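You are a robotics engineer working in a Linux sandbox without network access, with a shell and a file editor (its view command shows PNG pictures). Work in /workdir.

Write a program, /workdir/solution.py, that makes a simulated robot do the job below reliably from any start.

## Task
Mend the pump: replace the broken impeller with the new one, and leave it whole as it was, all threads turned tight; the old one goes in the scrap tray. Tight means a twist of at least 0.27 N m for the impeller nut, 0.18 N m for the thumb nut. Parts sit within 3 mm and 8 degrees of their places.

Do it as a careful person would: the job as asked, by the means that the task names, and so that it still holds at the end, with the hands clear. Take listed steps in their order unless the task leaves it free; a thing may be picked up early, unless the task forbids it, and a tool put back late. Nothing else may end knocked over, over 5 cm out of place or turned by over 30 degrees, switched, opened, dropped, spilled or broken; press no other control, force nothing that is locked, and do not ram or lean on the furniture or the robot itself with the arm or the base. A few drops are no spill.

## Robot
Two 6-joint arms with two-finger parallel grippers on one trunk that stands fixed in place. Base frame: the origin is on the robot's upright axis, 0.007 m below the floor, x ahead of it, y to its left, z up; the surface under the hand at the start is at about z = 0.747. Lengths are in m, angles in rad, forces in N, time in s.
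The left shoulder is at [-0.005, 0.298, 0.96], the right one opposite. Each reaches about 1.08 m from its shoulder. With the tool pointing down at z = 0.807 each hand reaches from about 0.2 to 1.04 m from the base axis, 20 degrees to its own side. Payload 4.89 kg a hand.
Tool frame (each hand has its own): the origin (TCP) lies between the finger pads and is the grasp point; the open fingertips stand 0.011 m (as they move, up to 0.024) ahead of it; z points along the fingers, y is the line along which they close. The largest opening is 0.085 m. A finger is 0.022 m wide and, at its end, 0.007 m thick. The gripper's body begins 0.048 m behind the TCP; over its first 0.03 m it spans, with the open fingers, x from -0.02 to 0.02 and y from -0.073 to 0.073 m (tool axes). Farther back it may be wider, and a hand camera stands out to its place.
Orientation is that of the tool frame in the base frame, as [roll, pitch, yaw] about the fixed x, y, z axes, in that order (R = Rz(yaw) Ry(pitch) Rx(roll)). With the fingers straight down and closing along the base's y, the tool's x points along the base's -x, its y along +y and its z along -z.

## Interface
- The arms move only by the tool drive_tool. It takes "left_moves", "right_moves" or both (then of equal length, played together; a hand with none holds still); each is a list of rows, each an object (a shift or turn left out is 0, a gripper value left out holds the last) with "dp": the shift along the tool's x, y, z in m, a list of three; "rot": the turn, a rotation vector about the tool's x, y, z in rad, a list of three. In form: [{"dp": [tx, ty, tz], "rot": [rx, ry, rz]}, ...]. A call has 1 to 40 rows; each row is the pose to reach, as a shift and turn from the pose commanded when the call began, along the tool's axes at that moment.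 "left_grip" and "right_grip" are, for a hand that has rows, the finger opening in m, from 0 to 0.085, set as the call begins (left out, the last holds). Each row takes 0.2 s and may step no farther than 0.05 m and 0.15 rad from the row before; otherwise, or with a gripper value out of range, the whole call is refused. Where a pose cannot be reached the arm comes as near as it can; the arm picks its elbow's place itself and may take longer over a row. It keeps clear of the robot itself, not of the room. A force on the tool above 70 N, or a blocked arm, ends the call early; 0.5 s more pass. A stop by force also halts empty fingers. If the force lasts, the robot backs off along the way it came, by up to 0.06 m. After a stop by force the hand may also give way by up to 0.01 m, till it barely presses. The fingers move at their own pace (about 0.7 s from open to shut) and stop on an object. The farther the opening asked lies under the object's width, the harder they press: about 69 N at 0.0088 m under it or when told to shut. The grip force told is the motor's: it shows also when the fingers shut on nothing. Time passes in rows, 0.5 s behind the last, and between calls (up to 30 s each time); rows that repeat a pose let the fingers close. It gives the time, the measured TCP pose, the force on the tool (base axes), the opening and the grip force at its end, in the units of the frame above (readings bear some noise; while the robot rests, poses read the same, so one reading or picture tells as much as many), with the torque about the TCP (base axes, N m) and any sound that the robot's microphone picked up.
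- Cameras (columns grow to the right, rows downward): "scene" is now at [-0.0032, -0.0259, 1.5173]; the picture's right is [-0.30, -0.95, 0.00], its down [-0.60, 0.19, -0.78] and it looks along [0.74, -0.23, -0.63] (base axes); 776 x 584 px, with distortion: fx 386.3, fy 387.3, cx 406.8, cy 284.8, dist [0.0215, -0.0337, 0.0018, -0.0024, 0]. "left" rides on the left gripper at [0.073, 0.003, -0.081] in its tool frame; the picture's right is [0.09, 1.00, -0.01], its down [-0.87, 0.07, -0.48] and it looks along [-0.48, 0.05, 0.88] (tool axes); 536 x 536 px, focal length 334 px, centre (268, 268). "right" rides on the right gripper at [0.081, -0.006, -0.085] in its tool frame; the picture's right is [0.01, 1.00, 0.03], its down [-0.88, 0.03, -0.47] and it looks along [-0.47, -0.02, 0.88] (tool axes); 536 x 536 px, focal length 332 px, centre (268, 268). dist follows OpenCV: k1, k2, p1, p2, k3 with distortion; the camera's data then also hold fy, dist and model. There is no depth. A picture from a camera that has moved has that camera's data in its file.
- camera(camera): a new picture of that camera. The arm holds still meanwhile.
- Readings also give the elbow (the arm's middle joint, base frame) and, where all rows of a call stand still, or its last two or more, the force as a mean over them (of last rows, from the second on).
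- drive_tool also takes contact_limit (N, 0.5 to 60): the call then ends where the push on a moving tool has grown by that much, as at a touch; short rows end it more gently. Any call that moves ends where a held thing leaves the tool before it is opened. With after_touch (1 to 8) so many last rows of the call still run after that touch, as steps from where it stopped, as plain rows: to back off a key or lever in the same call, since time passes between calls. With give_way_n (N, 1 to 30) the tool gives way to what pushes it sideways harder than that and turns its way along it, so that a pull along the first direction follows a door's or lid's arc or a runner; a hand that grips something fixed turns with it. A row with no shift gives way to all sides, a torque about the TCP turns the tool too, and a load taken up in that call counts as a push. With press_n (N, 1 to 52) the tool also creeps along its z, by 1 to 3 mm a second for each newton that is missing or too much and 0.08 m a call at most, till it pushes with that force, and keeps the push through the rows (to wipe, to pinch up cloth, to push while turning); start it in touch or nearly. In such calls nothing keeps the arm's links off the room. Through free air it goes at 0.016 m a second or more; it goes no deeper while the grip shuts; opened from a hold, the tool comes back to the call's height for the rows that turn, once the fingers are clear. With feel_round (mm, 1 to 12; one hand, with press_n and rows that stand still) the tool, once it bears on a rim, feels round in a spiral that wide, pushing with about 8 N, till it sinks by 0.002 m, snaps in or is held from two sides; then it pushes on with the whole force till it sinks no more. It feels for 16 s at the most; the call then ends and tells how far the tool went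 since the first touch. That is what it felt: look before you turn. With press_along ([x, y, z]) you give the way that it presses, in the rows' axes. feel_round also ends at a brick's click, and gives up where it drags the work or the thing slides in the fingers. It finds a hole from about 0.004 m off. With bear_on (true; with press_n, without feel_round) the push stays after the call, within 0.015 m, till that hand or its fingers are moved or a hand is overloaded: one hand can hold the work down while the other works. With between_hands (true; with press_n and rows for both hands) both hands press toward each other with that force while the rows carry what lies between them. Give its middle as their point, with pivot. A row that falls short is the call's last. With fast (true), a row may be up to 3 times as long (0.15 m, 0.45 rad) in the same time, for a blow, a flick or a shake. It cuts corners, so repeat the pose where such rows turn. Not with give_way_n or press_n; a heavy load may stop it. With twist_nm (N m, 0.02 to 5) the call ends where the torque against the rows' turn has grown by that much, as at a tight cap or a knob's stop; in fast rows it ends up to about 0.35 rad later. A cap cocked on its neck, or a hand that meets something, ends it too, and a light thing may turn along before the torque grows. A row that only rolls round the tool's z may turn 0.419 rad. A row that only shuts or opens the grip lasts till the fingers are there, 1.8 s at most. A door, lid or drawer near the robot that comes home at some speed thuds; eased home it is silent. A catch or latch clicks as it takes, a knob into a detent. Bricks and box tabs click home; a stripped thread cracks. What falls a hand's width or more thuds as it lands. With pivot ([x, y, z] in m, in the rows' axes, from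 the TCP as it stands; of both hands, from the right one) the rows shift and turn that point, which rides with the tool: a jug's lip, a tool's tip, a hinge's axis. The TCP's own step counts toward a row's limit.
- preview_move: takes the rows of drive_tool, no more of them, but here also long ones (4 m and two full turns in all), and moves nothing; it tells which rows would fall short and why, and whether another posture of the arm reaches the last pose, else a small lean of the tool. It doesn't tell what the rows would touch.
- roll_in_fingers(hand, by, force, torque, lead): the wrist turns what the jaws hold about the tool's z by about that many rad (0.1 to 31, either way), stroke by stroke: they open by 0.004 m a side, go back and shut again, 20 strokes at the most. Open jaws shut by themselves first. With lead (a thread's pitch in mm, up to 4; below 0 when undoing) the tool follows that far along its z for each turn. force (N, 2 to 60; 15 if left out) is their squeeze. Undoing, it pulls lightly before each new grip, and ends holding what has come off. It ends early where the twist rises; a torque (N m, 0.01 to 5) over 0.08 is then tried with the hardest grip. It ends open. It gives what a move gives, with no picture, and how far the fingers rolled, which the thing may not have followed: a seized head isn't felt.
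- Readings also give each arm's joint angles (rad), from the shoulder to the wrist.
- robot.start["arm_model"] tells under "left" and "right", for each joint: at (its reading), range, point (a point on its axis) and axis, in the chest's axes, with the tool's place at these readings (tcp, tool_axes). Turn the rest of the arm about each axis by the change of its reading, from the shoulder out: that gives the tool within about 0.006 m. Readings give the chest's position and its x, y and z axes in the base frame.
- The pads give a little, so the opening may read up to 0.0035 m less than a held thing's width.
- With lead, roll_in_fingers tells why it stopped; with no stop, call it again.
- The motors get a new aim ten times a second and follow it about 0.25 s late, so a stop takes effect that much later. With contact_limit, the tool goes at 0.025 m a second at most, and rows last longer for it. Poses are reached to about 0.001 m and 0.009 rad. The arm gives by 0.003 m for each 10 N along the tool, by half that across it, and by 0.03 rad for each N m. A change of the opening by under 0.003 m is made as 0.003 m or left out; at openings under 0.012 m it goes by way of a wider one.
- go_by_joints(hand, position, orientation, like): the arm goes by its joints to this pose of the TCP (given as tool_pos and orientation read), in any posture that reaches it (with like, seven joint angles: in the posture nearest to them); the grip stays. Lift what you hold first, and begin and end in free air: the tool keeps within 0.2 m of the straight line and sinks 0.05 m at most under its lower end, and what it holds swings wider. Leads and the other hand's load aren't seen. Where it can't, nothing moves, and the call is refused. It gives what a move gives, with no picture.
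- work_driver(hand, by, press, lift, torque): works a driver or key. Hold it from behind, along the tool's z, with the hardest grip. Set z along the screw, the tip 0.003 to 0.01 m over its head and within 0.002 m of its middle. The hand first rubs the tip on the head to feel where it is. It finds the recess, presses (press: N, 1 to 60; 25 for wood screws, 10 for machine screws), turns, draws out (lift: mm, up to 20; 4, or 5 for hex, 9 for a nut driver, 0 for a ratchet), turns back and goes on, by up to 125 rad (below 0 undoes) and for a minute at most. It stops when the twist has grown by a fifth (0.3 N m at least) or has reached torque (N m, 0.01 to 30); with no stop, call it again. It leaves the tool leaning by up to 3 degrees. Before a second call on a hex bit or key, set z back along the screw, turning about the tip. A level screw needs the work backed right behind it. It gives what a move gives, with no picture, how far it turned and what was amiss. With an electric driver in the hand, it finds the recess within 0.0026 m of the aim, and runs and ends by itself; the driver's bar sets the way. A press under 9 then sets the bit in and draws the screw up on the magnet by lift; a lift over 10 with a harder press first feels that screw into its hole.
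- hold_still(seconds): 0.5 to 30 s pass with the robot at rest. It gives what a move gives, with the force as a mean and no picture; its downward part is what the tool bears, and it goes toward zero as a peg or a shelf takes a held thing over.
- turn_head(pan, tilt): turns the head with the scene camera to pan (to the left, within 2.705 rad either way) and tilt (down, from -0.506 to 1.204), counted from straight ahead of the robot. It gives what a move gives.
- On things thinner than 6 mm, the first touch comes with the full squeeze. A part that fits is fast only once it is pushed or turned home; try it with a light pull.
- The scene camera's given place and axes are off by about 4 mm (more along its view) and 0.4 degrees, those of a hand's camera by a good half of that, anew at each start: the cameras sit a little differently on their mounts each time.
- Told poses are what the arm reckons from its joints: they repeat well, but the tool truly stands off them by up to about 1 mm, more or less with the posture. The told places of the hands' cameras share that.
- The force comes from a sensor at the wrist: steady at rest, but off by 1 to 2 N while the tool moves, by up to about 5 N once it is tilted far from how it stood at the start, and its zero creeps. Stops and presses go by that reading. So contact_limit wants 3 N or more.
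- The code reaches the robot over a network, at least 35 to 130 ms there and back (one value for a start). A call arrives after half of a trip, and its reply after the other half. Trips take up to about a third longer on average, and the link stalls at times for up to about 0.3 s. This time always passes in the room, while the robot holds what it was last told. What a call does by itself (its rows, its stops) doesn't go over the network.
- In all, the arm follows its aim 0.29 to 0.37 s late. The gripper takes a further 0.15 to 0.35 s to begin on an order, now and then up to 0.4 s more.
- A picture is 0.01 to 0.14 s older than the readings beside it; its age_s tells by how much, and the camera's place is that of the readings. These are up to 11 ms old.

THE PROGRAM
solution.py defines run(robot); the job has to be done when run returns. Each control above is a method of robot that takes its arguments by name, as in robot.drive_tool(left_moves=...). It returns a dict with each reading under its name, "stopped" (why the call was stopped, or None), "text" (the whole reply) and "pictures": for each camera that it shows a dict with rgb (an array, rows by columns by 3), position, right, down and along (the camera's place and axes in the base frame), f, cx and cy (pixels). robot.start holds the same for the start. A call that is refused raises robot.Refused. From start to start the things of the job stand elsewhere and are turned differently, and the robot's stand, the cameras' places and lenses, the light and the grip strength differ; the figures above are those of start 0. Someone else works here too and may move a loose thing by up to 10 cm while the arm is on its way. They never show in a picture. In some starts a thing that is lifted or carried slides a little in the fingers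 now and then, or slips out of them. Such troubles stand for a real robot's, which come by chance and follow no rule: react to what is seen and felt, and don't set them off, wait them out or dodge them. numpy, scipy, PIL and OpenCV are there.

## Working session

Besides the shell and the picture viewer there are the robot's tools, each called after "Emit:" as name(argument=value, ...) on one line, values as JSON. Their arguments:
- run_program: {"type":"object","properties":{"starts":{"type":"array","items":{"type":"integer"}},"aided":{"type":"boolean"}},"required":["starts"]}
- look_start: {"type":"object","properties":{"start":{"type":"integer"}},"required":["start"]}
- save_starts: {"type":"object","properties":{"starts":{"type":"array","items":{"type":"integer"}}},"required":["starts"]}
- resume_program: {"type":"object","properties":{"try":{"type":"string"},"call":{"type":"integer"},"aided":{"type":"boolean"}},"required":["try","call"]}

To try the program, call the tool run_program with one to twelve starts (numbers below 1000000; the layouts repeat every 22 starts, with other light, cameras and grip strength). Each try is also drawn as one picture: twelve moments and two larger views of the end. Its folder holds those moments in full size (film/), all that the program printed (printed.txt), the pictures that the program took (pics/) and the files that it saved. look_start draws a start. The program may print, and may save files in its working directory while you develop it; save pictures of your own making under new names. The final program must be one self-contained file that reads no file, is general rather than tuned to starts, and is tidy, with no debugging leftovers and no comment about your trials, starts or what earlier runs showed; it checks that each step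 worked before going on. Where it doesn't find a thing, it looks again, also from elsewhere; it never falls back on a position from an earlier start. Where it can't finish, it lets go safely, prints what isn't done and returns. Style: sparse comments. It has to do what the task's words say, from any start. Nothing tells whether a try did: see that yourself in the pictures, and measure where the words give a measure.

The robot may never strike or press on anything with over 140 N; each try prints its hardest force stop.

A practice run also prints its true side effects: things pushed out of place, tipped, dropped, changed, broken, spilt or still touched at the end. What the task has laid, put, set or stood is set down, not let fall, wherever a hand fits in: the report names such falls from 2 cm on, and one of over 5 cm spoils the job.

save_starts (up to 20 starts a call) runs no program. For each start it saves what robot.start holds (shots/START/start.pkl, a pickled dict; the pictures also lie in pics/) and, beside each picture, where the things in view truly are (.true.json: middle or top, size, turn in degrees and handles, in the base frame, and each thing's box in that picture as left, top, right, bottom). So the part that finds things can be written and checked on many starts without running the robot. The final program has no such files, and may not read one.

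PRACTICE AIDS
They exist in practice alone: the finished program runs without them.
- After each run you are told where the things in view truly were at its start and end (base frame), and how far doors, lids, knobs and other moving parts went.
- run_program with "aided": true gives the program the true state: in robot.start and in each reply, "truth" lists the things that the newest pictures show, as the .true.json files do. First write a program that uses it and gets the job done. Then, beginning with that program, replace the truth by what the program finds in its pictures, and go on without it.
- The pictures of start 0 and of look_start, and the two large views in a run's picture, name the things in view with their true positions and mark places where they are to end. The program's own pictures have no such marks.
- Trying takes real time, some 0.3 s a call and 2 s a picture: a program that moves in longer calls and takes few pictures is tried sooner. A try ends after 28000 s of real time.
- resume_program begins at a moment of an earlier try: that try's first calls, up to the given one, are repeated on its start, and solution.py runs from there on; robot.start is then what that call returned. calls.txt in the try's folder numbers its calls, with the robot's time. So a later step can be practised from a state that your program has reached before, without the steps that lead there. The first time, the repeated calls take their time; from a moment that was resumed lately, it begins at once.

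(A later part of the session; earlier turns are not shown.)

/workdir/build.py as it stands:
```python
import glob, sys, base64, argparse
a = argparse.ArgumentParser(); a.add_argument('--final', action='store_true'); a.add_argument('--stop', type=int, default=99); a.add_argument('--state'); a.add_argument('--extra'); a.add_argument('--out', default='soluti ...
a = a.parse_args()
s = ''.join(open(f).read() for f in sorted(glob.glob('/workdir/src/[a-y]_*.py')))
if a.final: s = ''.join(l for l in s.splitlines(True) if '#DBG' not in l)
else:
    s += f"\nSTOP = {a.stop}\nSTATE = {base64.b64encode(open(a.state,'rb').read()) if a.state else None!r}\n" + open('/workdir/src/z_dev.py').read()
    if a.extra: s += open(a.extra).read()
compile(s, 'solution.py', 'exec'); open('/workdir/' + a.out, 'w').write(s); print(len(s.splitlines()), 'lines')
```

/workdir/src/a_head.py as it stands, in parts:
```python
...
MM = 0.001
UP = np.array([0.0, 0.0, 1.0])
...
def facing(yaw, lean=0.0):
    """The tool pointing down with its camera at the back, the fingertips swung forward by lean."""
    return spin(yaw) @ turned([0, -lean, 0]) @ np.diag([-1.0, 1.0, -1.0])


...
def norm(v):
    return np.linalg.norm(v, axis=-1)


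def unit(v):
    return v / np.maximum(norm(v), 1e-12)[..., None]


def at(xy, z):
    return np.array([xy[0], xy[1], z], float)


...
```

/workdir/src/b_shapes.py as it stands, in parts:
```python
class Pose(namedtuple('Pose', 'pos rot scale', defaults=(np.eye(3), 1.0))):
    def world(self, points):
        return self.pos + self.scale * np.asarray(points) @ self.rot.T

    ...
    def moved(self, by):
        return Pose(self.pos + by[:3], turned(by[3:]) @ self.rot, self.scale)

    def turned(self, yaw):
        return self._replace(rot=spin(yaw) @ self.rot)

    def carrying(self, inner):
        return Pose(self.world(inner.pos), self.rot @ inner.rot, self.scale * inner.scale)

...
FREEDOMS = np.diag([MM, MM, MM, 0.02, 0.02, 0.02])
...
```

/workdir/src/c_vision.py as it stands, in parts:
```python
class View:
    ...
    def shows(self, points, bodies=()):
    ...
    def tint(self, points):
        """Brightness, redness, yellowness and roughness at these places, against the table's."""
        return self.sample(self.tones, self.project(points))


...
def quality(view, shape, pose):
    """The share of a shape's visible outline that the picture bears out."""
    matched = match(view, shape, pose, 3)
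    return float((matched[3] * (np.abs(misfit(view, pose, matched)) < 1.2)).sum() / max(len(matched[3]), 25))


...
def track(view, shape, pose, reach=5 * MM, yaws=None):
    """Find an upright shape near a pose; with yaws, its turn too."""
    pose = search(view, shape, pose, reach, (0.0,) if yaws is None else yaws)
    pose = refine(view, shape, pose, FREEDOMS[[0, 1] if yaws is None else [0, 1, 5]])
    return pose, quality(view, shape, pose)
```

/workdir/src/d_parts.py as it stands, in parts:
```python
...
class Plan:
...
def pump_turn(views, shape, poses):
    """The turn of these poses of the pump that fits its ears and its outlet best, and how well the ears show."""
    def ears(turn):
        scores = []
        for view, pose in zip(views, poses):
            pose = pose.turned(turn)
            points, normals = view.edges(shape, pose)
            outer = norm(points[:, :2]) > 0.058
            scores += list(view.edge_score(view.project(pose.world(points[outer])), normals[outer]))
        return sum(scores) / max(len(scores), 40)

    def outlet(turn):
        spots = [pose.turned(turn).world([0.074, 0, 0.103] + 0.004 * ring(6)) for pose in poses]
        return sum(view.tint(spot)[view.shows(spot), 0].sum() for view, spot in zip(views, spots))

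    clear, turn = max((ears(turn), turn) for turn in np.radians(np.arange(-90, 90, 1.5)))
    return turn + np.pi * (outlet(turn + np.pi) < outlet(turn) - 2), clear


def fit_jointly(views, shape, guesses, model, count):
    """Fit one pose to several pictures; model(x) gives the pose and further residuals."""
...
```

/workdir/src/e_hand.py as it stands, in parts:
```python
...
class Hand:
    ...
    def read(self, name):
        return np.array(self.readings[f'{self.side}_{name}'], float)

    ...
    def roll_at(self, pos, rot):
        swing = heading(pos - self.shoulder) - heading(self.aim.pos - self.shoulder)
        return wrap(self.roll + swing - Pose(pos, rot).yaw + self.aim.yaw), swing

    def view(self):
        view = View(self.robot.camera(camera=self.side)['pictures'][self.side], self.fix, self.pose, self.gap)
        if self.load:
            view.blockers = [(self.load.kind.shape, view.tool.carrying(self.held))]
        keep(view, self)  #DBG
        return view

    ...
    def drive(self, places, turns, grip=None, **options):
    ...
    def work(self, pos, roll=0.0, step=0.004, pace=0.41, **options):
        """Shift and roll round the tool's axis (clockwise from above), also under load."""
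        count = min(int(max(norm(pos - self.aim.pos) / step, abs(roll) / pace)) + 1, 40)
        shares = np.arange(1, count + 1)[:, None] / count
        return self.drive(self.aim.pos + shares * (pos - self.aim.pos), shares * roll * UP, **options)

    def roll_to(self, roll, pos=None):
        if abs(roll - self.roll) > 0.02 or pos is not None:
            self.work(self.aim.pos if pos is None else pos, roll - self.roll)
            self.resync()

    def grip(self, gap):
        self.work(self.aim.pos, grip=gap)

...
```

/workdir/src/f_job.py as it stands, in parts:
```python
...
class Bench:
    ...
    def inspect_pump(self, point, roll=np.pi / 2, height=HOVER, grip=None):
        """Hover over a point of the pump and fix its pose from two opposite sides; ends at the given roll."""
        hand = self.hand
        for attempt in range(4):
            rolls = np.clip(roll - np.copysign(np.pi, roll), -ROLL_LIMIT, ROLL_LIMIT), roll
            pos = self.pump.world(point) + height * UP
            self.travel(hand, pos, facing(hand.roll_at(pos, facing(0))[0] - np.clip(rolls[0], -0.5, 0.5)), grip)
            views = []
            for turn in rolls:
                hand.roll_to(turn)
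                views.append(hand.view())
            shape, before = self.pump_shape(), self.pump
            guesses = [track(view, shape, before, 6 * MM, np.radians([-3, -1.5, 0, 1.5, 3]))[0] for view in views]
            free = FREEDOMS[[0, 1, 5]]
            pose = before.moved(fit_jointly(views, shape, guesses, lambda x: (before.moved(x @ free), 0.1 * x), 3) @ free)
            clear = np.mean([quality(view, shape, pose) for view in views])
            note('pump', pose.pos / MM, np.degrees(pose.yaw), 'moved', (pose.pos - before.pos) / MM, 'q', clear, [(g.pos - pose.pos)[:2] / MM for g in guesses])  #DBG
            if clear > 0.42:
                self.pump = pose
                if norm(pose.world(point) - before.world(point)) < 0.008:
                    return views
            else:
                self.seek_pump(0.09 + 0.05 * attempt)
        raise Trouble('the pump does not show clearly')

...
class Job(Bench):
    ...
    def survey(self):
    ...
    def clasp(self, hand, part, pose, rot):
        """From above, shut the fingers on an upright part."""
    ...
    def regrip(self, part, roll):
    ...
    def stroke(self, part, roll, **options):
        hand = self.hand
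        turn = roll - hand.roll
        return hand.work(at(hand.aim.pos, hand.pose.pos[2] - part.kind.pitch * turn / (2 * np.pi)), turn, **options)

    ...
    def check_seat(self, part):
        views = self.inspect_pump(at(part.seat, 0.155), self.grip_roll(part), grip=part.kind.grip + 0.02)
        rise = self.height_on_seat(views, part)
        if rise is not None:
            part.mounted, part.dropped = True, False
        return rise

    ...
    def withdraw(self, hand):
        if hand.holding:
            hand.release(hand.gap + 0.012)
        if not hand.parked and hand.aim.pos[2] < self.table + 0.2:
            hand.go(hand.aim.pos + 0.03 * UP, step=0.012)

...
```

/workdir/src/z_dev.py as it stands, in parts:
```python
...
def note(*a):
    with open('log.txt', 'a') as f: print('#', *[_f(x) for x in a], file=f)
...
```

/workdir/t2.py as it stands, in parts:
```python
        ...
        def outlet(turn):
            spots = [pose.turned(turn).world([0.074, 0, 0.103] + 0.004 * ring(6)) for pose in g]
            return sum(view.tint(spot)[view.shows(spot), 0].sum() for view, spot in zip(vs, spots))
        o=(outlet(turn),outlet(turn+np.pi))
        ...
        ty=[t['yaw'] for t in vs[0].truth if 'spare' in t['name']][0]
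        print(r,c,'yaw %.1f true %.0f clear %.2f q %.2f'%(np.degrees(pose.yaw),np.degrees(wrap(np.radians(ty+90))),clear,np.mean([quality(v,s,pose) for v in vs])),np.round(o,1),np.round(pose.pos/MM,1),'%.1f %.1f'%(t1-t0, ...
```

```bash
cd /workdir && python3 - <<'E'
s=open('t2.py').read()
s=s.replace("return sum(view.tint(spot)[view.shows(spot), 0].sum() for view, spot in zip(vs, spots))","return np.vstack([view.tint(spot)[view.shows(spot), :3] for view, spot in zip(vs, spots)]).mean(0)").replace("np.round(o,1),np.round(pose.pos/MM,1),'%.1f %.1f'%(t1-t0,t2-t1)","*np.round(o,2)")
open('t2.py','w').write(s)
E
python3 t2.py
cat > x3.py <<'E'
def _tr(job, name='thumb'):
    job.hand.view()
    P = [t for t in _LAST['truth'] if 'spare' in t['name']]
    N = min([t for t in _LAST['truth'] if name in t['name']], key=lambda t: norm(np.array(t['centre']) - job.hand.pose.pos))
    return 'rel', (N['yaw'] - P[0]['yaw']) % 360, 'pump', P[0]['yaw'], P[0]['tilt']
def _show(h, *a):
    note('X', *a, 'roll', h.roll, 'T', h.read('ft_torque'), 'F', h.read('ft_force'), h.read('grasp_force').item())
def _brace(job, part, press, moment):
    h = job.hand
    u = unit(at(job.pump.pos - h.pose.pos, 0)); w = np.cross(UP, u)
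    f0, t0 = h.read('ft_force'), h.read('ft_torque')
    h.grip(0)
    for i in range(5):
        f = (h.read('ft_force') - f0)[2]; m = -(h.read('ft_torque') - t0) @ w
        if f > 0.85 * press and m >= 0.85 * moment: break
        dz = np.clip((press - f) * 0.33 * MM, 0, 6 * MM); da = np.clip((moment - m) * 0.04, 0, 0.025) if moment else 0
        c = h.aim.world([0, 0, 0.019]); R = turned(da * w)
        h.drive([c + R @ (h.aim.pos - c) - dz * UP], [h.aim.rot.T @ (da * w)])
        _show(h, 'brace', dz / MM, da, 'tilt', h.pose.rot[:2, 2])
def _run(robot):
    job = Job(robot); job.survey(); h = job.hand
    part = job.thumbs[1]
    def take(roll):
        job.check_seat(part); h.roll_to(roll)
        job.clasp(h, part, job.pump.carrying(Pose(part.seat - 2 * MM * UP)), facing(h.aim.yaw))
    radial = h.roll_at(job.pump.world(part.seat), facing(job.pump.yaw))[0]
    take(radial + 0.3); note('X start', _tr(job)); h.grip(0)
    for i in range(3): h.work(h.aim.pos, -0.05); _show(h, 'undo')
    h.work(h.aim.pos, -1.2); _show(h, 'undo'); note('X loose', _tr(job))
    for mode in ('plain', 'press', 'tilt', 'impact'):
        job.regrip(part, radial - 1.0)
        st = job.stroke(part, h.roll + 2.0, twist_nm=0.07, pace=0.08); _show(h, mode, 'seat', bool(st), _tr(job))
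        job.regrip(part, radial - 0.3)
        if mode == 'impact':
            h.grip(0); h.work(h.aim.pos, -0.7); note('X', _tr(job)); st = h.work(h.aim.pos, 1.22, twist_nm=0.25); _show(h, 'hit', st, _tr(job))
        else:
            _brace(job, part, 0 if mode == 'plain' else 18, 1.0 if mode == 'tilt' else 0)
            for i in range(6):
                h.work(h.aim.pos, 0.08); _show(h, mode, _tr(job) if i % 2 else '')
            job.regrip(part, radial + 0.3); h.grip(0); h.work(h.aim.pos, -1.2); note('X loose', _tr(job))
    job.withdraw(h)
    note('X end', _tr(job))
E
python3 - <<'E'
p='/workdir/src/f_job.py'; s=open(p).read()
s=s.replace('''            guesses = [track(view, shape, before, 6 * MM, np.radians([-3, -1.5, 0, 1.5, 3]))[0] for view in views]
            free = FREEDOMS[[0, 1, 5]]
            pose = before.moved(fit_jointly(views, shape, guesses, lambda x: (before.moved(x @ free), 0.1 * x), 3) @ free)
            clear = np.mean([quality(view, shape, pose) for view in views])
''','''            guesses = [track(view, shape, before, 0.012)[0] for view in views]
            turn, ears = pump_turn(views, shape, guesses)
            guesses = [track(view, shape, guess.turned(turn), 2 * MM, [0])[0] for view, guess in zip(views, guesses)]
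            first, free = guesses[0], FREEDOMS[[0, 1, 5]]
            pose = first.moved(fit_jointly(views, shape, guesses, lambda x: (first.moved(x @ free), 0.1 * x), 3) @ free)
            clear = np.mean([quality(view, shape, pose) for view in views])
''')
open(p,'w').write(s)
p='/workdir/src/d_parts.py'; s=open(p).read()
s=s.replace('''        return sum(view.tint(spot)[view.shows(spot), 0].sum() for view, spot in zip(views, spots))''','''        warmth = [tint[1] + tint[2] for view, spot in zip(views, spots) for tint in view.tint(spot)[view.shows(spot)]]
        return sum(warmth) / max(len(warmth), 3)''').replace('outlet(turn) - 2)','outlet(turn) - 0.2)')
open(p,'w').write(s)
E
python3 build.py --extra x3.py
```

```text
015_start21 55 yaw 1.9 true 2 clear 0.58 q 0.68 [-0.26 -0.03 -0.17] [-0.02  0.   -0.  ]
015_start21 158 yaw 2.1 true 2 clear 0.54 q 0.73 [-0.84 -0.04 -0.16] [-0.23  0.   -0.01]
015_start21 179 yaw 1.8 true 2 clear 0.57 q 0.89 [-0.81 -0.09 -0.19] [-0.13 -0.01 -0.01]
015_start21 356 yaw 1.7 true 2 clear 0.51 q 0.83 [-0.73 -0.1  -0.2 ] [-0.07 -0.01 -0.01]
015_start21 444 yaw 2.0 true 2 clear 0.53 q 0.76 [-0.67 -0.05 -0.18] [-0.04  0.01  0.  ]
015_start21 519 yaw 89.4 true -90 clear 0.52 q 0.84 [-0.53 -0.    0.05] [-0.45 -0.09 -0.2 ]
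015_start21 534 yaw 89.7 true -90 clear 0.48 q 0.78 [-0.55 -0.01  0.05] [-0.43 -0.08 -0.2 ]
015_start20 51 yaw -24.4 true -24 clear 0.59 q 0.79 [-0.44 -0.11 -0.19] [-0.05 -0.01 -0.01]
015_start20 177 yaw -24.2 true -24 clear 0.57 q 0.75 [-0.66 -0.03 -0.14] [-0.57  0.01  0.  ]
015_start20 200 yaw -23.9 true -24 clear 0.50 q 0.84 [-0.59 -0.09 -0.18] [-0.32 -0.    0.  ]
015_start20 343 yaw -24.1 true -24 clear 0.47 q 0.83 [-0.54 -0.08 -0.18] [-0.47  0.02  0.02]
015_start20 507 yaw -24.2 true -24 clear 0.51 q 0.86 [-0.4  -0.08 -0.18] [-0.55  0.02 -0.  ]
015_start20 543 yaw -24.5 true -24 clear 0.54 q 0.76 [-0.47 -0.07 -0.17] [-0.26  0.01  0.  ]
015_start2 161 yaw 3.0 true 3 clear 0.56 q 0.89 [-0.93 -0.14 -0.13] [-0.19 -0.01 -0.01]
015_start2 212 yaw 17.9 true 18 clear 0.56 q 0.81 [-1.15 -0.14 -0.11] [-0.05 -0.01 -0.  ]
015_start2 299 yaw 17.9 true 18 clear 0.49 q 0.86 [-1.04 -0.15 -0.13] [-0.06 -0.01 -0.  ]
015_start2 570 yaw 153.6 true 154 clear 0.52 q 0.88 [-1.24 -0.2  -0.14] [-0.23 -0.    0.01]
015_start2 750 yaw 65.4 true 66 clear 0.48 q 0.86 [-1.19 -0.18 -0.12] [-0.02 -0.   -0.  ]
015_start2 926 yaw 71.4 true 71 clear 0.47 q 0.86 [-1.13 -0.18 -0.14] [-0.02 -0.   -0.  ]
015_start0 29 yaw -13.9 true -14 clear 0.61 q 0.71 [-0.42 -0.17 -0.16] [-0.25  0.01  0.  ]
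015_start0 162 yaw -13.7 true -14 clear 0.54 q 0.90 [-0.81 -0.15 -0.15] [-0.34  0.01 -0.  ]
015_start0 241 yaw -13.7 true -14 clear 0.52 q 0.82 [-0.62 -0.12 -0.14] [-0.65 -0.01  0.01]
1332 lines
```

Emit:
run_program(starts=[2,17,15,0], aided=true)

```text
start 2: the program ran to its end; ended at 159 s after 142 calls; force stops 0; side effects: none; picture: runs/018_start2/film.png
truly, at the start (base frame, m): spare sump pump middle [0.743, 0.101, 0.809], turned -86.0 degrees; new impeller middle [0.79, -0.145, 0.742], turned 96.0 degrees; intake cover middle [0.733, 0.1, 0.867], turned -86.0 degrees; thumb nut middle [0.729, 0.161, 0.875], turned -86.0 degrees; thumb nut middle [0.737, 0.04, 0.875], turned -86.0 degrees; scrap top [0.773, 0.405, 0.735], turned -108.0 degrees
truly, at the end (base frame, m): spare sump pump middle [0.706, 0.094, 0.809], turned -51.0 degrees; new impeller middle [0.79, -0.145, 0.742], turned 96.0 degrees; impeller washer middle [0.699, 0.088, 0.874], turned -51.0 degrees; intake cover middle [0.699, 0.088, 0.867], turned -51.0 degrees; impeller nut middle [0.699, 0.088, 0.881], turned -51.0 degrees; thumb nut middle [0.661, 0.136, 0.875], turned -51.0 degrees; thumb nut middle [0.737, 0.041, 0.875], turned -67.0 degrees; broken impeller middle [0.699, 0.088, 0.862], turned -51.0 degrees; sump pump leaflet middle [1.001, -0.13, 0.854], turned -75.0 degrees; scrap tray middle [0.773, 0.405, 0.744], turned -108.0 degrees

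start 17: the program ran to its end; ended at 164 s after 137 calls; force stops 0; side effects: none; picture: runs/018_start17/film.png
truly, at the start (base frame, m): spare sump pump middle [0.739, -0.17, 0.824], turned -100.0 degrees; new impeller middle [0.733, -0.346, 0.759], turned -11.0 degrees; intake cover middle [0.73, -0.168, 0.881], turned -100.0 degrees; impeller nut middle [0.73, -0.168, 0.895], turned -100.0 degrees; thumb nut middle [0.741, -0.11, 0.889], turned -100.0 degrees; thumb nut middle [0.719, -0.227, 0.89], turned 39.0 degrees; scrap top [0.804, 0.147, 0.752], turned -100.0 degrees; sump pump leaflet middle [0.972, -0.459, 0.871], turned -90.0 degrees; scrap tray middle [0.804, 0.147, 0.761], turned -100.0 degrees
truly, at the end (base frame, m): spare sump pump middle [0.738, -0.171, 0.824], turned -98.0 degrees; new impeller middle [0.733, -0.346, 0.759], turned -11.0 degrees; intake cover middle [0.728, -0.169, 0.881], turned -98.0 degrees; impeller nut middle [0.728, -0.169, 0.895], turned -98.0 degrees; thumb nut middle [0.736, -0.11, 0.889], turned -98.0 degrees; thumb nut middle [0.721, -0.228, 0.889], turned -110.0 degrees; scrap top [0.804, 0.147, 0.752], turned -100.0 degrees; sump pump leaflet middle [0.972, -0.459, 0.871], turned -90.0 degrees; scrap tray middle [0.804, 0.147, 0.761], turned -100.0 degrees

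start 15: the program ran to its end; ended at 162 s after 140 calls; force stops 0; side effects: none; picture: runs/018_start15/film.png
truly, at the start (base frame, m): spare sump pump middle [0.742, 0.161, 0.809], turned -81.0 degrees; new impeller middle [0.783, -0.073, 0.746], turned 12.0 degrees; intake cover middle [0.733, 0.159, 0.864], turned -81.0 degrees; thumb nut middle [0.724, 0.216, 0.872], turned -81.0 degrees; thumb nut middle [0.742, 0.103, 0.872], turned -81.0 degrees; scrap top [0.761, 0.44, 0.74], turned -74.0 degrees; scrap tray middle [0.761, 0.44, 0.749], turned -74.0 degrees
truly, at the end (base frame, m): spare sump pump middle [0.742, 0.16, 0.809], turned -82.0 degrees; new impeller middle [0.783, -0.073, 0.746], turned 12.0 degrees; intake cover middle [0.733, 0.159, 0.864], turned -82.0 degrees; impeller nut middle [0.733, 0.159, 0.879], turned 63.0 degrees; thumb nut middle [0.725, 0.216, 0.872], turned -82.0 degrees; thumb nut middle [0.741, 0.102, 0.872], turned -88.0 degrees; sump pump leaflet middle [1.074, -0.04, 0.865], turned -76.0 degrees; scrap tray middle [0.761, 0.44, 0.749], turned -74.0 degrees

start 0: the program ran to its end; ended at 159 s after 145 calls; force stops 0; side effects: none; picture: runs/018_start0/film.png
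truly, at the start (base frame, m): spare sump pump middle [0.795, -0.295, 0.826], turned -104.0 degrees; new impeller middle [0.74, -0.519, 0.758], turned -9.0 degrees; intake cover middle [0.785, -0.293, 0.886], turned -104.0 degrees; impeller nut middle [0.785, -0.293, 0.9], turned -104.0 degrees; thumb nut middle [0.8, -0.233, 0.896], turned 110.0 degrees; thumb nut middle [0.77, -0.353, 0.894], turned -104.0 degrees; scrap top [0.921, -0.007, 0.751], turned -109.0 degrees
truly, at the end (base frame, m): spare sump pump middle [0.795, -0.295, 0.826], turned -104.0 degrees; new impeller middle [0.74, -0.519, 0.758], turned -9.0 degrees; intake cover middle [0.785, -0.293, 0.886], turned -104.0 degrees; impeller nut middle [0.785, -0.293, 0.9], turned -104.0 degrees; thumb nut middle [0.8, -0.233, 0.896], turned 110.0 degrees; thumb nut middle [0.77, -0.353, 0.894], turned -125.0 degrees; scrap top [0.921, -0.007, 0.751], turned -109.0 degrees; sump pump leaflet middle [0.965, -0.644, 0.878], turned -99.0 degrees; scrap tray middle [0.921, -0.007, 0.759], turned -109.0 degrees
```

```bash
cd /workdir && sed -i 's/outlet(turn) - 0.2)/outlet(turn) - 0.1)/' src/d_parts.py; for s in 2 0; do echo == $s; grep '^# X' runs/018_start$s/log.txt | sed 's/# X //; s/\([0-9]\.[0-9][0-9]\)0/\1/g' | cut -c1-150; done
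```

```text
== 2
start [rel,0.00,pump,-86.0,0]
undo roll -0.138 T [0.00,-0.08,-0.04] F [0.50,0.10,0.70] 80.3
undo roll -0.188 T [-0.11,0.07,-0.05] F [0.90,1.10,0.70] 80.1
undo roll -0.236 T [0.12,0.17,-0.05] F [0.80,0.80,0.90] 78.7
undo roll -1.44 T [-0.03,0.12,-0.02] F [0.30,0.80,-0.10] 80.0
loose [rel,80.0,pump,-87.0,0]
plain seat True [rel,1.00,pump,-87.0,0] roll -0.014 T [0.07,0.01,-0.11] F [-0.10,0.50,0.80] 40.7
plain  roll -0.613 T [0.25,0.09,0.08] F [-0.30,0.30,-0.40] 81.0
plain [rel,355.0,pump,-90.0,0] roll -0.534 T [0.12,0.05,0.12] F [-0.60,1.50,-0.70] 80.9
plain  roll -0.452 T [-0.09,0.03,0.09] F [0.30,-0.30,0.10] 80.5
plain [rel,353.0,pump,-98.0,0] roll -0.379 T [0.16,0.19,0.11] F [1.00,0.70,-0.10] 80.2
plain  roll -0.298 T [-0.10,0.06,0.17] F [-1.20,1.50,-0.10] 79.9
plain [rel,352.0,pump,-109.0,0] roll -0.216 T [-0.04,0.05,0.14] F [-1.00,1.80,-0.30] 77.7
loose [rel,41.0,pump,-97.0,0]
press seat True [rel,5.00,pump,-97.0,0] roll -0.693 T [0.00,0.03,-0.09] F [-0.20,0.50,0.10] 40.0
brace 6.00 0 tilt [0.002,0.00] roll -0.693 T [0.13,0.31,0.02] F [-2.00,1.80,11.5] 81.0
brace 2.15 0 tilt [0.004,0.001] roll -0.693 T [0.07,0.19,0.03] F [-3.30,1.80,15.2] 81.4
brace 0.924 0 tilt [0.004,0.001] roll -0.695 T [-0.07,0.21,0.02] F [-2.60,1.60,15.9] 81.5
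brace 0.693 0 tilt [0.004,0.001] roll -0.695 T [0.11,0.20,0.02] F [-3.50,1.70,18.2] 81.3
press  roll -0.616 T [0.16,0.23,0.10] F [-3.90,2.00,19.1] 81.3
press [rel,357.0,pump,-97.0,0] roll -0.541 T [0.03,0.17,0.18] F [-3.20,2.20,18.4] 81.1
press  roll -0.461 T [0.00,-0.02,0.23] F [-3.90,2.70,18.4] 81.1
press [rel,352.0,pump,-102.0,0] roll -0.38 T [0.10,0.19,0.15] F [-3.10,2.30,19.5] 80.9
press  roll -0.295 T [0.22,0.07,0.20] F [-2.60,2.00,18.3] 81.0
press [rel,351.0,pump,-110.0,0] roll -0.222 T [0.06,0.01,0.15] F [-1.30,4.30,17.9] 81.3
loose [rel,29.0,pump,-86.0,0]
tilt seat True [rel,8.00,pump,-86.0,0] roll -0.929 T [0.00,0.11,-0.07] F [0.90,0.10,-0.20] 40.1
brace 6.00 0.025 tilt [0.006,-0.01] roll -0.693 T [0.48,0.18,0.06] F [-1.30,-0.40,11.2] 82.0
brace 2.21 0.022 tilt [0.006,-0.029] roll -0.688 T [0.56,0.13,0.07] F [-1.20,0.00,15.1] 81.9
brace 0.924 0.019 tilt [0.005,-0.045] roll -0.682 T [0.71,0.10,0.04] F [-3.30,1.00,17.0] 82.2
brace 0.297 0.013 tilt [0.007,-0.054] roll -0.675 T [0.84,0.12,0.10] F [-2.60,-0.20,16.7] 82.8
brace 0.396 0.008 tilt [0.006,-0.061] roll -0.672 T [0.80,0.12,0.04] F [-2.10,0.00,16.7] 82.5
tilt  roll -0.592 T [0.62,0.29,0.03] F [-1.20,0.30,16.7] 82.6
tilt [rel,358.0,pump,-86.0,0] roll -0.517 T [0.66,0.30,0.17] F [-1.10,-0.30,16.7] 82.9
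tilt  roll -0.436 T [0.66,0.25,0.23] F [-1.80,0.20,17.1] 82.3
tilt [rel,349.0,pump,-86.0,0] roll -0.363 T [0.61,0.26,0.27] F [-2.50,0.70,16.2] 82.3
tilt  roll -0.281 T [0.47,0.17,0.30] F [-3.30,1.50,16.8] 82.6
tilt [rel,346.0,pump,-93.0,0] roll -0.204 T [0.26,0.07,0.24] F [-2.70,1.60,15.7] 82.6
loose [rel,15.0,pump,-53.0,0]
impact seat True [rel,9.00,pump,-53.0,0] roll -1.30 T [0.06,0.05,-0.06] F [0.80,-0.20,0.00] 49.4
[rel,48.0,pump,-53.0,0]
hit stopped in row 3 (left hand): the torque grew by the amount asked; the commanded pose is now the measured one [rel,345.0,pump,-52.0,0] roll -0.319
end [rel,344.0,pump,-51.0,0]
== 0
start [rel,0.00,pump,-104.0,0]
undo roll 0.396 T [0.34,-0.05,-0.08] F [0.10,0.20,0.60] 67.3
undo roll 0.346 T [0.67,-0.12,-0.04] F [-0.30,-1.50,0.40] 66.6
undo roll 0.297 T [0.49,-0.11,-0.03] F [-0.30,-0.90,0.40] 67.0
undo roll -0.913 T [0.16,0.53,-0.01] F [1.50,-1.10,1.10] 67.3
loose [rel,79.0,pump,-104.0,0]
plain seat True [rel,3.00,pump,-104.0,0] roll 0.469 T [-0.07,0.01,-0.07] F [-0.30,0.10,1.10] 33.0
brace 0.066 0 tilt [0.002,0.001] roll -0.147 T [-0.05,0.01,0.01] F [0.00,0.20,0.50] 66.7
brace 0.066 0 tilt [0.002,0.001] roll -0.147 T [-0.05,-0.01,0.02] F [0.10,0.20,0.50] 67.0
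brace 0.066 0 tilt [0.002,0.001] roll -0.147 T [-0.03,0.01,0.02] F [0.10,0.10,0.20] 67.1
brace 0.165 0 tilt [0.002,0.001] roll -0.147 T [-0.05,0.02,0.03] F [0.20,0.20,0.40] 66.8
brace 0.099 0 tilt [0.002,0.001] roll -0.147 T [-0.01,0.07,0.03] F [-0.10,0.00,3.20] 67.1
plain  roll -0.072 T [0.03,0.00,0.09] F [-0.10,0.10,3.10] 67.2
plain [rel,354.0,pump,-104.0,0] roll 0.009 T [-0.12,-0.02,0.13] F [-0.10,0.50,3.20] 67.3
plain  roll 0.089 T [-0.09,0.01,0.17] F [0.10,0.40,3.60] 66.7
plain [rel,345.0,pump,-104.0,0] roll 0.166 T [0.00,-0.03,0.19] F [-0.10,0.10,3.10] 67.4
plain  roll 0.241 T [-0.07,-0.04,0.23] F [0.00,0.30,2.70] 66.7
plain [rel,336.0,pump,-104.0,0] roll 0.321 T [-0.06,-0.03,0.28] F [-0.50,0.10,3.40] 67.3
loose [rel,45.0,pump,-104.0,0]
press seat True [rel,3.00,pump,-104.0,0] roll -0.136 T [-0.08,-0.07,-0.03] F [-0.40,0.30,0.70] 39.7
brace 5.97 0 tilt [0.002,-0.00] roll -0.148 T [-0.02,0.08,0.00] F [-2.50,0.50,12.1] 67.3
brace 2.15 0 tilt [0.002,-0.00] roll -0.148 T [-0.06,0.11,0.01] F [-3.40,0.50,16.2] 67.0
brace 0.792 0 tilt [0.002,-0.00] roll -0.148 T [-0.01,0.14,0.01] F [-3.80,0.10,18.1] 67.7
press  roll -0.079 T [-0.06,0.22,0.13] F [-3.10,0.10,17.3] 67.5
press [rel,355.0,pump,-104.0,0] roll -0.002 T [0.06,0.16,0.15] F [-4.30,0.10,18.1] 66.8
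press  roll 0.079 T [0.03,0.12,0.21] F [-4.40,0.20,17.9] 67.4
press [rel,345.0,pump,-104.0,0] roll 0.161 T [0.17,-0.11,0.23] F [-5.00,-0.50,17.2] 66.7
press  roll 0.237 T [0.17,-0.19,0.23] F [-5.60,-0.50,17.7] 67.3
press [rel,337.0,pump,-104.0,0] roll 0.314 T [0.21,0.11,0.35] F [-4.20,-0.60,17.5] 67.3
loose [rel,45.0,pump,-104.0,0]
tilt seat True [rel,2.00,pump,-104.0,0] roll -0.101 T [-0.03,-0.02,-0.08] F [0.20,-0.10,-0.30] 40.3
brace 5.94 0.025 tilt [0.002,-0.004] roll -0.154 T [0.84,-0.21,0.00] F [-3.50,-1.40,11.7] 66.9
brace 2.18 0.002 tilt [0.002,-0.006] roll -0.154 T [0.75,-0.11,-0.01] F [-4.30,-1.50,15.7] 66.4
brace 0.858 0.006 tilt [0.002,-0.006] roll -0.154 T [0.71,-0.04,0.02] F [-3.60,-1.80,16.7] 67.1
brace 0.528 0.009 tilt [0.003,-0.015] roll -0.152 T [0.91,-0.20,0.04] F [-5.00,-2.10,17.1] 67.0
tilt  roll -0.075 T [0.72,-0.15,0.13] F [-5.10,-1.60,17.3] 67.6
tilt [rel,353.0,pump,-104.0,0] roll 0.005 T [0.86,-0.27,0.13] F [-4.70,-1.80,17.2] 66.9
tilt  roll 0.08 T [0.85,-0.20,0.22] F [-5.90,-2.30,18.0] 66.7
tilt [rel,344.0,pump,-104.0,0] roll 0.162 T [0.72,-0.06,0.28] F [-4.10,-1.90,17.5] 66.4
tilt  roll 0.241 T [0.55,-0.10,0.30] F [-4.90,-2.30,17.6] 66.8
tilt [rel,335.0,pump,-104.0,0] roll 0.321 T [0.66,-0.18,0.35] F [-4.50,-1.80,16.3] 67.4
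loose [rel,44.0,pump,-104.0,0]
impact seat True [rel,4.00,pump,-104.0,0] roll -0.178 T [0.02,-0.15,-0.07] F [-1.10,-0.30,0.00] 37.9
[rel,44.0,pump,-104.0,0]
hit stopped in row 3 (right hand): the torque grew by the amount asked; the commanded pose is now the measured one [rel,339.0,pump,-104.0,0] roll 0.26
end [rel,339.0,pump,-104.0,0]
```

```bash
cd /workdir && grep '^# X' runs/017_start0/log.txt | sed 's/# X //' | awk '{if(NR<4||/end/)print; else printf "%s:%s/%s %s| ", $1,$2,$3,$7}' | sed 's/\[\[\[[^]]*\],//g' ; echo; for s in 17 15; do echo == $s; grep '^# X' runs/018_start$s/log.txt | sed 's/# X //; s/\([0-9]\.[0-9][0-9]\)0/\1/g' | grep 'rel' | cut -c1-100; done; grep -B8 -A3 'twist 0.800' runs/015_start20/log.txt | cut -c1-170
```

```text
on [62.0,0.892]],-104.0]
started [89.0,0.891]],-104.0]
seat [-105.0,0.885]],-104.0]
-1.95:0.120/0.050 [-108.0,0.885]],-104.0]| -1.89:0.150/0.060 | -1.83:0.190/0.070 [-116.0,0.885]],-104.0]| -1.77:0.210/0.110 | -1.71:0.260/0.080 [-122.0,0.885]],-104.0]| -1.65:0.260/0.110 | -1.59:0.270/0.110 [-129.0,0.885]],-104.0]| -1.53:0.290/0.120 | -1.47:0.380/0.160 [-136.0,0.885]],-104.0]| -1.41:0.410/0.170 | -1.35:0.480/0.200 [-143.0,0.885]],-104.0]| -1.29:0.490/0.200 | -1.23:0.490/0.210 [-149.0,0.885]],-104.0]| -1.17:0.530/0.220 | -1.11:0.600/0.240 [-154.0,0.885]],-104.0]| -1.05:0.480/0.170 | -0.991:0.410/0.160 [-158.0,0.885]],-104.0]| -0.929:0.340/0.130 | -0.871:0.480/0.230 [-160.0,0.885]],-104.0]| -0.817:0.500/0.260 | -0.752:0.650/0.270 [-165.0,0.885]],-104.0]| -0.691:0.620/0.310 | -0.632:0.690/0.230 [-171.0,0.885]],-104.0]| -0.574:0.630/0.250 | -0.513:0.770/0.280 [-178.0,0.885]],-104.0]| -0.457:0.710/0.290 | -0.393:0.790/0.320 [175.0,0.885]],-104.0]| -0.333:0.740/0.290 | -0.278:0.780/0.330 [169.0,0.885]],-104.0]| -0.213:0.920/0.370 | -0.157:0.920/0.390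 [162.0,0.885]],-104.0]| -0.096:0.830/0.370 | -0.040:0.960/0.410 [156.0,0.885]],-104.0]| 0.021:0.970/0.440 | 0.079:0.910/0.450 [150.0,0.885]],-105.0]| 0.138:0.970/0.450 | 0.195:1.000/0.530 [144.0,0.885]],-105.0]| 0.257:0.970/0.490 | 0.316:1.07/0.610 [137.0,0.885]],-106.0]| 0.382:0.920/0.550 | end [134.0,0.885]],-106.0]

== 17
start [rel,139.0,pump,-100.0,0]
loose [rel,216.0,pump,-100.0,0]
plain seat False [rel,102.0,pump,-101.0,0] roll 1.28 T [-0.03,0.60,-0.02] F [2.40,0.60,0.00] 47.3
plain [rel,93.0,pump,-101.0,0] roll 0.133 T [0.02,0.03,-0.01] F [0.30,-0.40,-0.20] 95.2
plain [rel,84.0,pump,-101.0,0] roll 0.295 T [0.04,-0.05,-0.01] F [-0.20,-0.30,-0.70] 95.6
plain [rel,75.0,pump,-101.0,0] roll 0.456 T [-0.02,-0.04,0.00] F [-0.30,-0.10,-1.20] 94.8
loose [rel,144.0,pump,-101.0,0]
press seat False [rel,29.0,pump,-101.0,0] roll 1.28 T [0.00,-0.01,0.00] F [-0.20,-3.60,-0.40] 58.5
press [rel,21.0,pump,-101.0,0] roll 0.122 T [0.53,0.18,0.01] F [-4.20,-1.30,16.0] 95.5
press [rel,12.0,pump,-101.0,0] roll 0.283 T [0.58,0.21,0.04] F [-4.60,-1.60,15.7] 95.3
press [rel,1.00,pump,-100.0,0] roll 0.443 T [0.84,-0.06,0.10] F [-5.30,-2.50,15.8] 95.4
loose [rel,70.0,pump,-100.0,0]
tilt seat True [rel,9.00,pump,-100.0,0] roll 0.344 T [-0.42,0.06,-0.04] F [0.60,1.20,-0.50] 56.8
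tilt [rel,0.00,pump,-100.0,0] roll 0.131 T [1.41,0.08,0.14] F [-4.50,-3.90,16.0] 96.0
tilt [rel,351.0,pump,-100.0,0] roll 0.291 T [1.26,-0.09,0.17] F [-3.10,-3.50,15.7] 96.1
tilt [rel,342.0,pump,-100.0,0] roll 0.445 T [1.26,-0.14,0.33] F [-3.20,-4.50,15.9] 95.3
loose [rel,49.0,pump,-98.0,0]
impact seat True [rel,13.0,pump,-98.0,0] roll -0.089 T [0.24,0.01,-0.06] F [0.20,0.00,0.00] 58.3
[rel,53.0,pump,-98.0,0]
hit stopped in row 3 (right hand): the torque grew by the amount asked; the commanded pose is now th
end [rel,348.0,pump,-98.0,0]
== 15
start [rel,0.00,pump,-81.0,0]
loose [rel,78.0,pump,-81.0,0]
plain seat True [rel,13.0,pump,-82.0,0] roll -0.237 T [0.03,-0.04,-0.06] F [0.30,-0.40,0.30] 60.3
plain [rel,4.00,pump,-82.0,0] roll -0.55 T [0.27,-0.11,0.08] F [0.00,0.30,0.60] 78.2
plain [rel,355.0,pump,-82.0,0] roll -0.391 T [-0.35,0.21,0.17] F [-1.40,0.30,1.60] 77.1
plain [rel,346.0,pump,-82.0,0] roll -0.234 T [0.45,-0.18,0.13] F [0.20,-0.80,0.70] 77.5
loose [rel,54.0,pump,-82.0,0]
press seat True [rel,13.0,pump,-82.0,0] roll -0.679 T [-0.08,-0.06,-0.05] F [-0.30,0.10,0.20] 77.3
press [rel,5.00,pump,-82.0,0] roll -0.548 T [0.12,0.16,0.09] F [-4.80,0.70,18.5] 76.3
press [rel,356.0,pump,-82.0,0] roll -0.393 T [0.03,0.16,0.16] F [-4.60,1.30,18.3] 76.9
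press [rel,346.0,pump,-82.0,0] roll -0.234 T [0.17,-0.13,0.31] F [-4.50,1.30,17.0] 76.9
loose [rel,55.0,pump,-82.0,0]
tilt seat True [rel,6.00,pump,-82.0,0] roll -0.545 T [-0.25,-0.08,-0.04] F [-0.20,0.30,0.30] 76.7
tilt [rel,357.0,pump,-82.0,0] roll -0.543 T [0.89,0.02,0.16] F [-3.60,-0.70,15.3] 76.4
tilt [rel,348.0,pump,-82.0,0] roll -0.389 T [0.89,-0.01,0.25] F [-4.60,0.50,16.1] 76.8
tilt [rel,339.0,pump,-82.0,0] roll -0.227 T [0.27,-0.09,0.40] F [-4.40,-0.40,15.4] 76.8
loose [rel,48.0,pump,-82.0,0]
impact seat True [rel,23.0,pump,-82.0,0] roll -0.993 T [0.11,0.01,-0.02] F [1.70,-2.00,0.20] 76.9
[rel,64.0,pump,-82.0,0]
hit None [rel,354.0,pump,-82.0,0] roll -0.187 T [0.49,0.19,0.16] F [-0.40,-1.10,0.90] 76.9
end [rel,354.0,pump,-82.0,0]
699 1723s t=1152.3 regrip.roll_to.work r p=[0.8246,-0.3112,0.9121] e=[2,0,-3] z=[-13,-3] roll=-2.00 F=[0.1,-0.7,-0.1] Tz=-0.01 g=0.0333 gf=0.2
700 1726s t=1153.8 regrip.grip.work r p=[0.8247,-0.3112,0.9127] e=[2,0,4] z=[-9,-1] roll=-2.00 F=[0.8,-0.4,0.5] Tz=-0.02 g=0.0244 gf=49.1
702 1733s t=1156.3 tighten.grip.work r p=[0.8248,-0.3112,0.9127] e=[3,0,4] z=[-9,-5] roll=-2.00 F=[-0.5,-1.7,1.2] Tz=-0.04 g=0.0241 gf=83.6
703 1736s t=1157.4 tighten.stroke.work r p=[0.8248,-0.3112,0.9127] e=[3,0,0] z=[-12,-4] roll=-1.80 F=[-1.5,-0.4,2.3] Tz=0.13 g=0.0241 gf=83.4
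# twist 0.120 -1.80
705 1743s t=1159.5 tighten.stroke.work r p=[0.8247,-0.3112,0.9127] e=[2,0,0] z=[-12,-3] roll=-1.67 F=[1.7,-0.2,0.2] Tz=0.2 g=0.0241 gf=83.5
# twist 0.210 -1.66
707 1749s t=1161.4 tighten.stroke.work r p=[0.8247,-0.311,0.9127] e=[2,2,0] z=[-11,0] roll=-1.61 F=[0.0,-0.6,0.4] Tz=0.83 g=0.0235 gf=81.9
# twist 0.800 -1.61
709 1755s t=1163.7 release.grip.work r p=[0.8249,-0.3113,0.9127] e=[4,-1,0] z=[-7,0] roll=-1.59 F=[0.1,-0.1,0.2] Tz=-0.01 g=0.0356 gf=0.1
710 1756s t=1165.0 mount.withdraw.go r p=[0.8248,-0.3115,0.9424] e=[3,-3,-3] z=[-7,0] roll=-1.59 F=[0.0,-0.5,-0.1] Tz=-0.02 g=0.0356 gf=0.2
711 1757s t=1167.6 inspect_pump.travel.go r p=[0.8254,-0.3112,0.9558] e=[-3,-2,2] z=[-2,1] roll=-0.24 F=[-0.1,-0.1,0.3] Tz=-0.01 g=0.0456 gf=0.1
```

```bash
cd /workdir && for r in 015_start20 015_start21 015_start2 017_start0 017_start15; do echo $r; grep 'start_thread' runs/$r/log.txt | grep -v 'regrip' | head -9 | awk '{print "  ",$1,$3,$4,$6,$7,$9,$10,$11,$13}'; done; grep 'brace.drive\|_brace\|regrip.grip' runs/018_start2/log.txt | awk '{print $4,$6,$10}' | tail -22
```

```text
015_start20
   446 t=699.1 start_thread.stroke.work p=[0.8503,-0.2557,0.9226] e=[-1,0,0] roll=2.90 F=[0.6,-0.3,3.4] Tz=0.03 gf=49.6
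   447 t=700.2 start_thread.tug.work p=[0.8504,-0.2557,0.9226] e=[0,0,-26] roll=2.90 F=[0.7,-0.1,-6.1] Tz=-0.01 gf=49.0
   448 t=701.1 start_thread.tug.work p=[0.8503,-0.2557,0.9226] e=[-1,0,0] roll=2.90 F=[-0.6,-0.4,-1.1] Tz=-0.02 gf=49.3
   566 t=893.3 start_thread.stroke.work p=[0.8753,-0.1994,0.9179] e=[-5,-1,0] roll=2.90 F=[-1.1,-1.4,2.9] Tz=0.02 gf=48.6
   567 t=894.4 start_thread.tug.work p=[0.8753,-0.1994,0.9179] e=[-5,-1,-26] roll=2.90 F=[-1.2,-2.3,-4.6] Tz=-0.02 gf=48.3
   568 t=895.3 start_thread.tug.work p=[0.8753,-0.1993,0.9179] e=[-5,0,0] roll=2.90 F=[-1.6,-1.3,0.3] Tz=0.02 gf=48.3
   667 t=1063.4 start_thread.stroke.work p=[0.824,-0.3111,0.9181] e=[-2,-11,0] roll=2.90 F=[-0.4,-1.5,3.0] Tz=0.0 gf=65.9
   668 t=1064.5 start_thread.tug.work p=[0.824,-0.3111,0.9181] e=[-2,-11,-26] roll=2.90 F=[0.3,-3.9,-5.0] Tz=-0.01 gf=66.1
   669 t=1065.3 start_thread.tug.work p=[0.824,-0.3111,0.9181] e=[-2,-11,0] roll=2.90 F=[-0.9,-4.8,0.9] Tz=-0.02 gf=66.4
015_start21
   450 t=724.6 start_thread.stroke.work p=[0.7889,0.0442,0.9091] e=[-5,1,0] roll=2.90 F=[-4.1,0.4,4.2] Tz=0.02 gf=45.4
   451 t=725.8 start_thread.tug.work p=[0.7889,0.0442,0.9091] e=[-5,1,-26] roll=2.91 F=[-2.8,0.0,-3.2] Tz=-0.02 gf=44.8
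   452 t=726.7 start_thread.tug.work p=[0.7889,0.0442,0.9091] e=[-5,1,0] roll=2.91 F=[-1.0,0.6,-0.2] Tz=-0.04 gf=45.1
   570 t=927.0 start_thread.stroke.work p=[0.7844,0.105,0.9013] e=[-1,-5,0] roll=2.90 F=[-0.4,0.5,3.4] Tz=0.01 gf=45.7
   571 t=928.1 start_thread.tug.work p=[0.7842,0.1052,0.9039] e=[-3,-3,0] roll=2.89 F=[0.1,0.4,-0.4] Tz=-0.02 gf=46.0
   572 t=929.9 start_thread.lower.go p=[0.7844,0.1053,0.9012] e=[-1,-2,0] roll=2.89 F=[-0.3,-0.1,0.6] Tz=-0.01 gf=45.7
   576 t=940.5 start_thread.stroke.work p=[0.7846,0.1053,0.9012] e=[2,-2,0] roll=2.91 F=[0.1,-0.2,4.7] Tz=-0.01 gf=44.9
   577 t=941.7 start_thread.tug.work p=[0.7843,0.105,0.9031] e=[-1,-5,-7] roll=2.90 F=[-0.6,0.0,-0.2] Tz=-0.02 gf=44.4
   578 t=943.3 start_thread.lower.go p=[0.7845,0.1052,0.9012] e=[1,-3,0] roll=2.90 F=[-0.2,0.2,0.7] Tz=0.0 gf=44.6
015_start2
   372 t=596.7 start_thread.stroke.work p=[0.7312,0.1004,0.9077] e=[0,-2,0] roll=2.91 F=[0.5,0.4,4.7] Tz=0.01 gf=49.5
   373 t=597.8 start_thread.tug.work p=[0.7312,0.1004,0.9077] e=[0,-2,-26] roll=2.90 F=[1.7,-0.6,-4.8] Tz=-0.05 gf=49.2
   374 t=598.7 start_thread.tug.work p=[0.7312,0.1004,0.9077] e=[0,-2,0] roll=2.90 F=[0.4,0.0,-0.7] Tz=-0.04 gf=49.8
017_start0
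   92 t=147.5 start_thread.stroke.work p=[0.7705,-0.3535,0.9237] e=[0,2,0] roll=2.91 F=[-1.5,-0.2,2.7] Tz=0.02 gf=42.6
   93 t=148.5 start_thread.tug.work p=[0.7706,-0.3535,0.9237] e=[1,2,-26] roll=2.90 F=[0.1,-0.6,-6.6] Tz=0.0 gf=41.6
   94 t=149.3 start_thread.tug.work p=[0.7706,-0.3535,0.9237] e=[1,2,0] roll=2.90 F=[-1.4,0.9,-1.6] Tz=0.01 gf=42.3
017_start15
   81 t=138.6 start_thread.stroke.work p=[0.7414,0.1027,0.9007] e=[2,-1,0] roll=2.90 F=[4.3,-3.1,3.3] Tz=0.01 gf=76.9
   82 t=139.7 start_thread.tug.work p=[0.741,0.1031,0.901] e=[-2,3,-23] roll=2.90 F=[1.8,-2.0,-3.1] Tz=-0.04 gf=77.3
   83 t=140.6 start_thread.tug.work p=[0.741,0.1025,0.9006] e=[-2,-3,-1] roll=2.90 F=[2.1,-2.1,0.4] Tz=-0.03 gf=77.0
regrip.grip.work p=[0.7362,0.0395,0.8975] F=[0.6,0.5,0.0]
_brace.grip.work p=[0.7362,0.0395,0.8975] F=[0.7,0.7,0.5]
regrip.grip.work p=[0.7364,0.0393,0.8979] F=[0.4,-0.2,-0.1]
regrip.grip.work p=[0.7361,0.0396,0.8981] F=[0.2,-0.2,0.0]
regrip.grip.work p=[0.7364,0.0392,0.898] F=[0.0,0.4,0.0]
_brace.grip.work p=[0.7364,0.0392,0.898] F=[0.0,0.4,-0.2]
run._run._brace p=[0.7364,0.0392,0.898] F=[-2.0,1.8,11.5]
run._run._brace p=[0.7363,0.0389,0.898] F=[-3.3,1.8,15.2]
run._run._brace p=[0.7363,0.0389,0.898] F=[-2.6,1.6,15.9]
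run._run._brace p=[0.7364,0.0389,0.898] F=[-3.5,1.7,18.2]
regrip.grip.work p=[0.7371,0.0392,0.8981] F=[0.8,1.0,-0.3]
regrip.grip.work p=[0.7374,0.0393,0.8982] F=[0.8,0.1,-0.6]
regrip.grip.work p=[0.7374,0.0393,0.8983] F=[0.5,0.0,-0.1]
_brace.grip.work p=[0.7374,0.0393,0.8983] F=[0.5,-0.2,-0.4]
run._run._brace p=[0.7371,0.0394,0.8983] F=[-1.3,-0.4,11.2]
run._run._brace p=[0.7371,0.0397,0.898] F=[-1.2,0.0,15.1]
run._run._brace p=[0.7372,0.0402,0.898] F=[-3.3,1.0,17.0]
run._run._brace p=[0.7372,0.0404,0.8979] F=[-2.6,-0.2,16.7]
run._run._brace p=[0.7372,0.0405,0.8979] F=[-2.1,0.0,16.7]
regrip.grip.work p=[0.7369,0.0413,0.8981] F=[0.8,-0.4,-0.8]
regrip.grip.work p=[0.7371,0.0412,0.898] F=[0.8,-0.1,0.0]
regrip.grip.work p=[0.7371,0.0413,0.8984] F=[0.7,0.0,-0.8]
```

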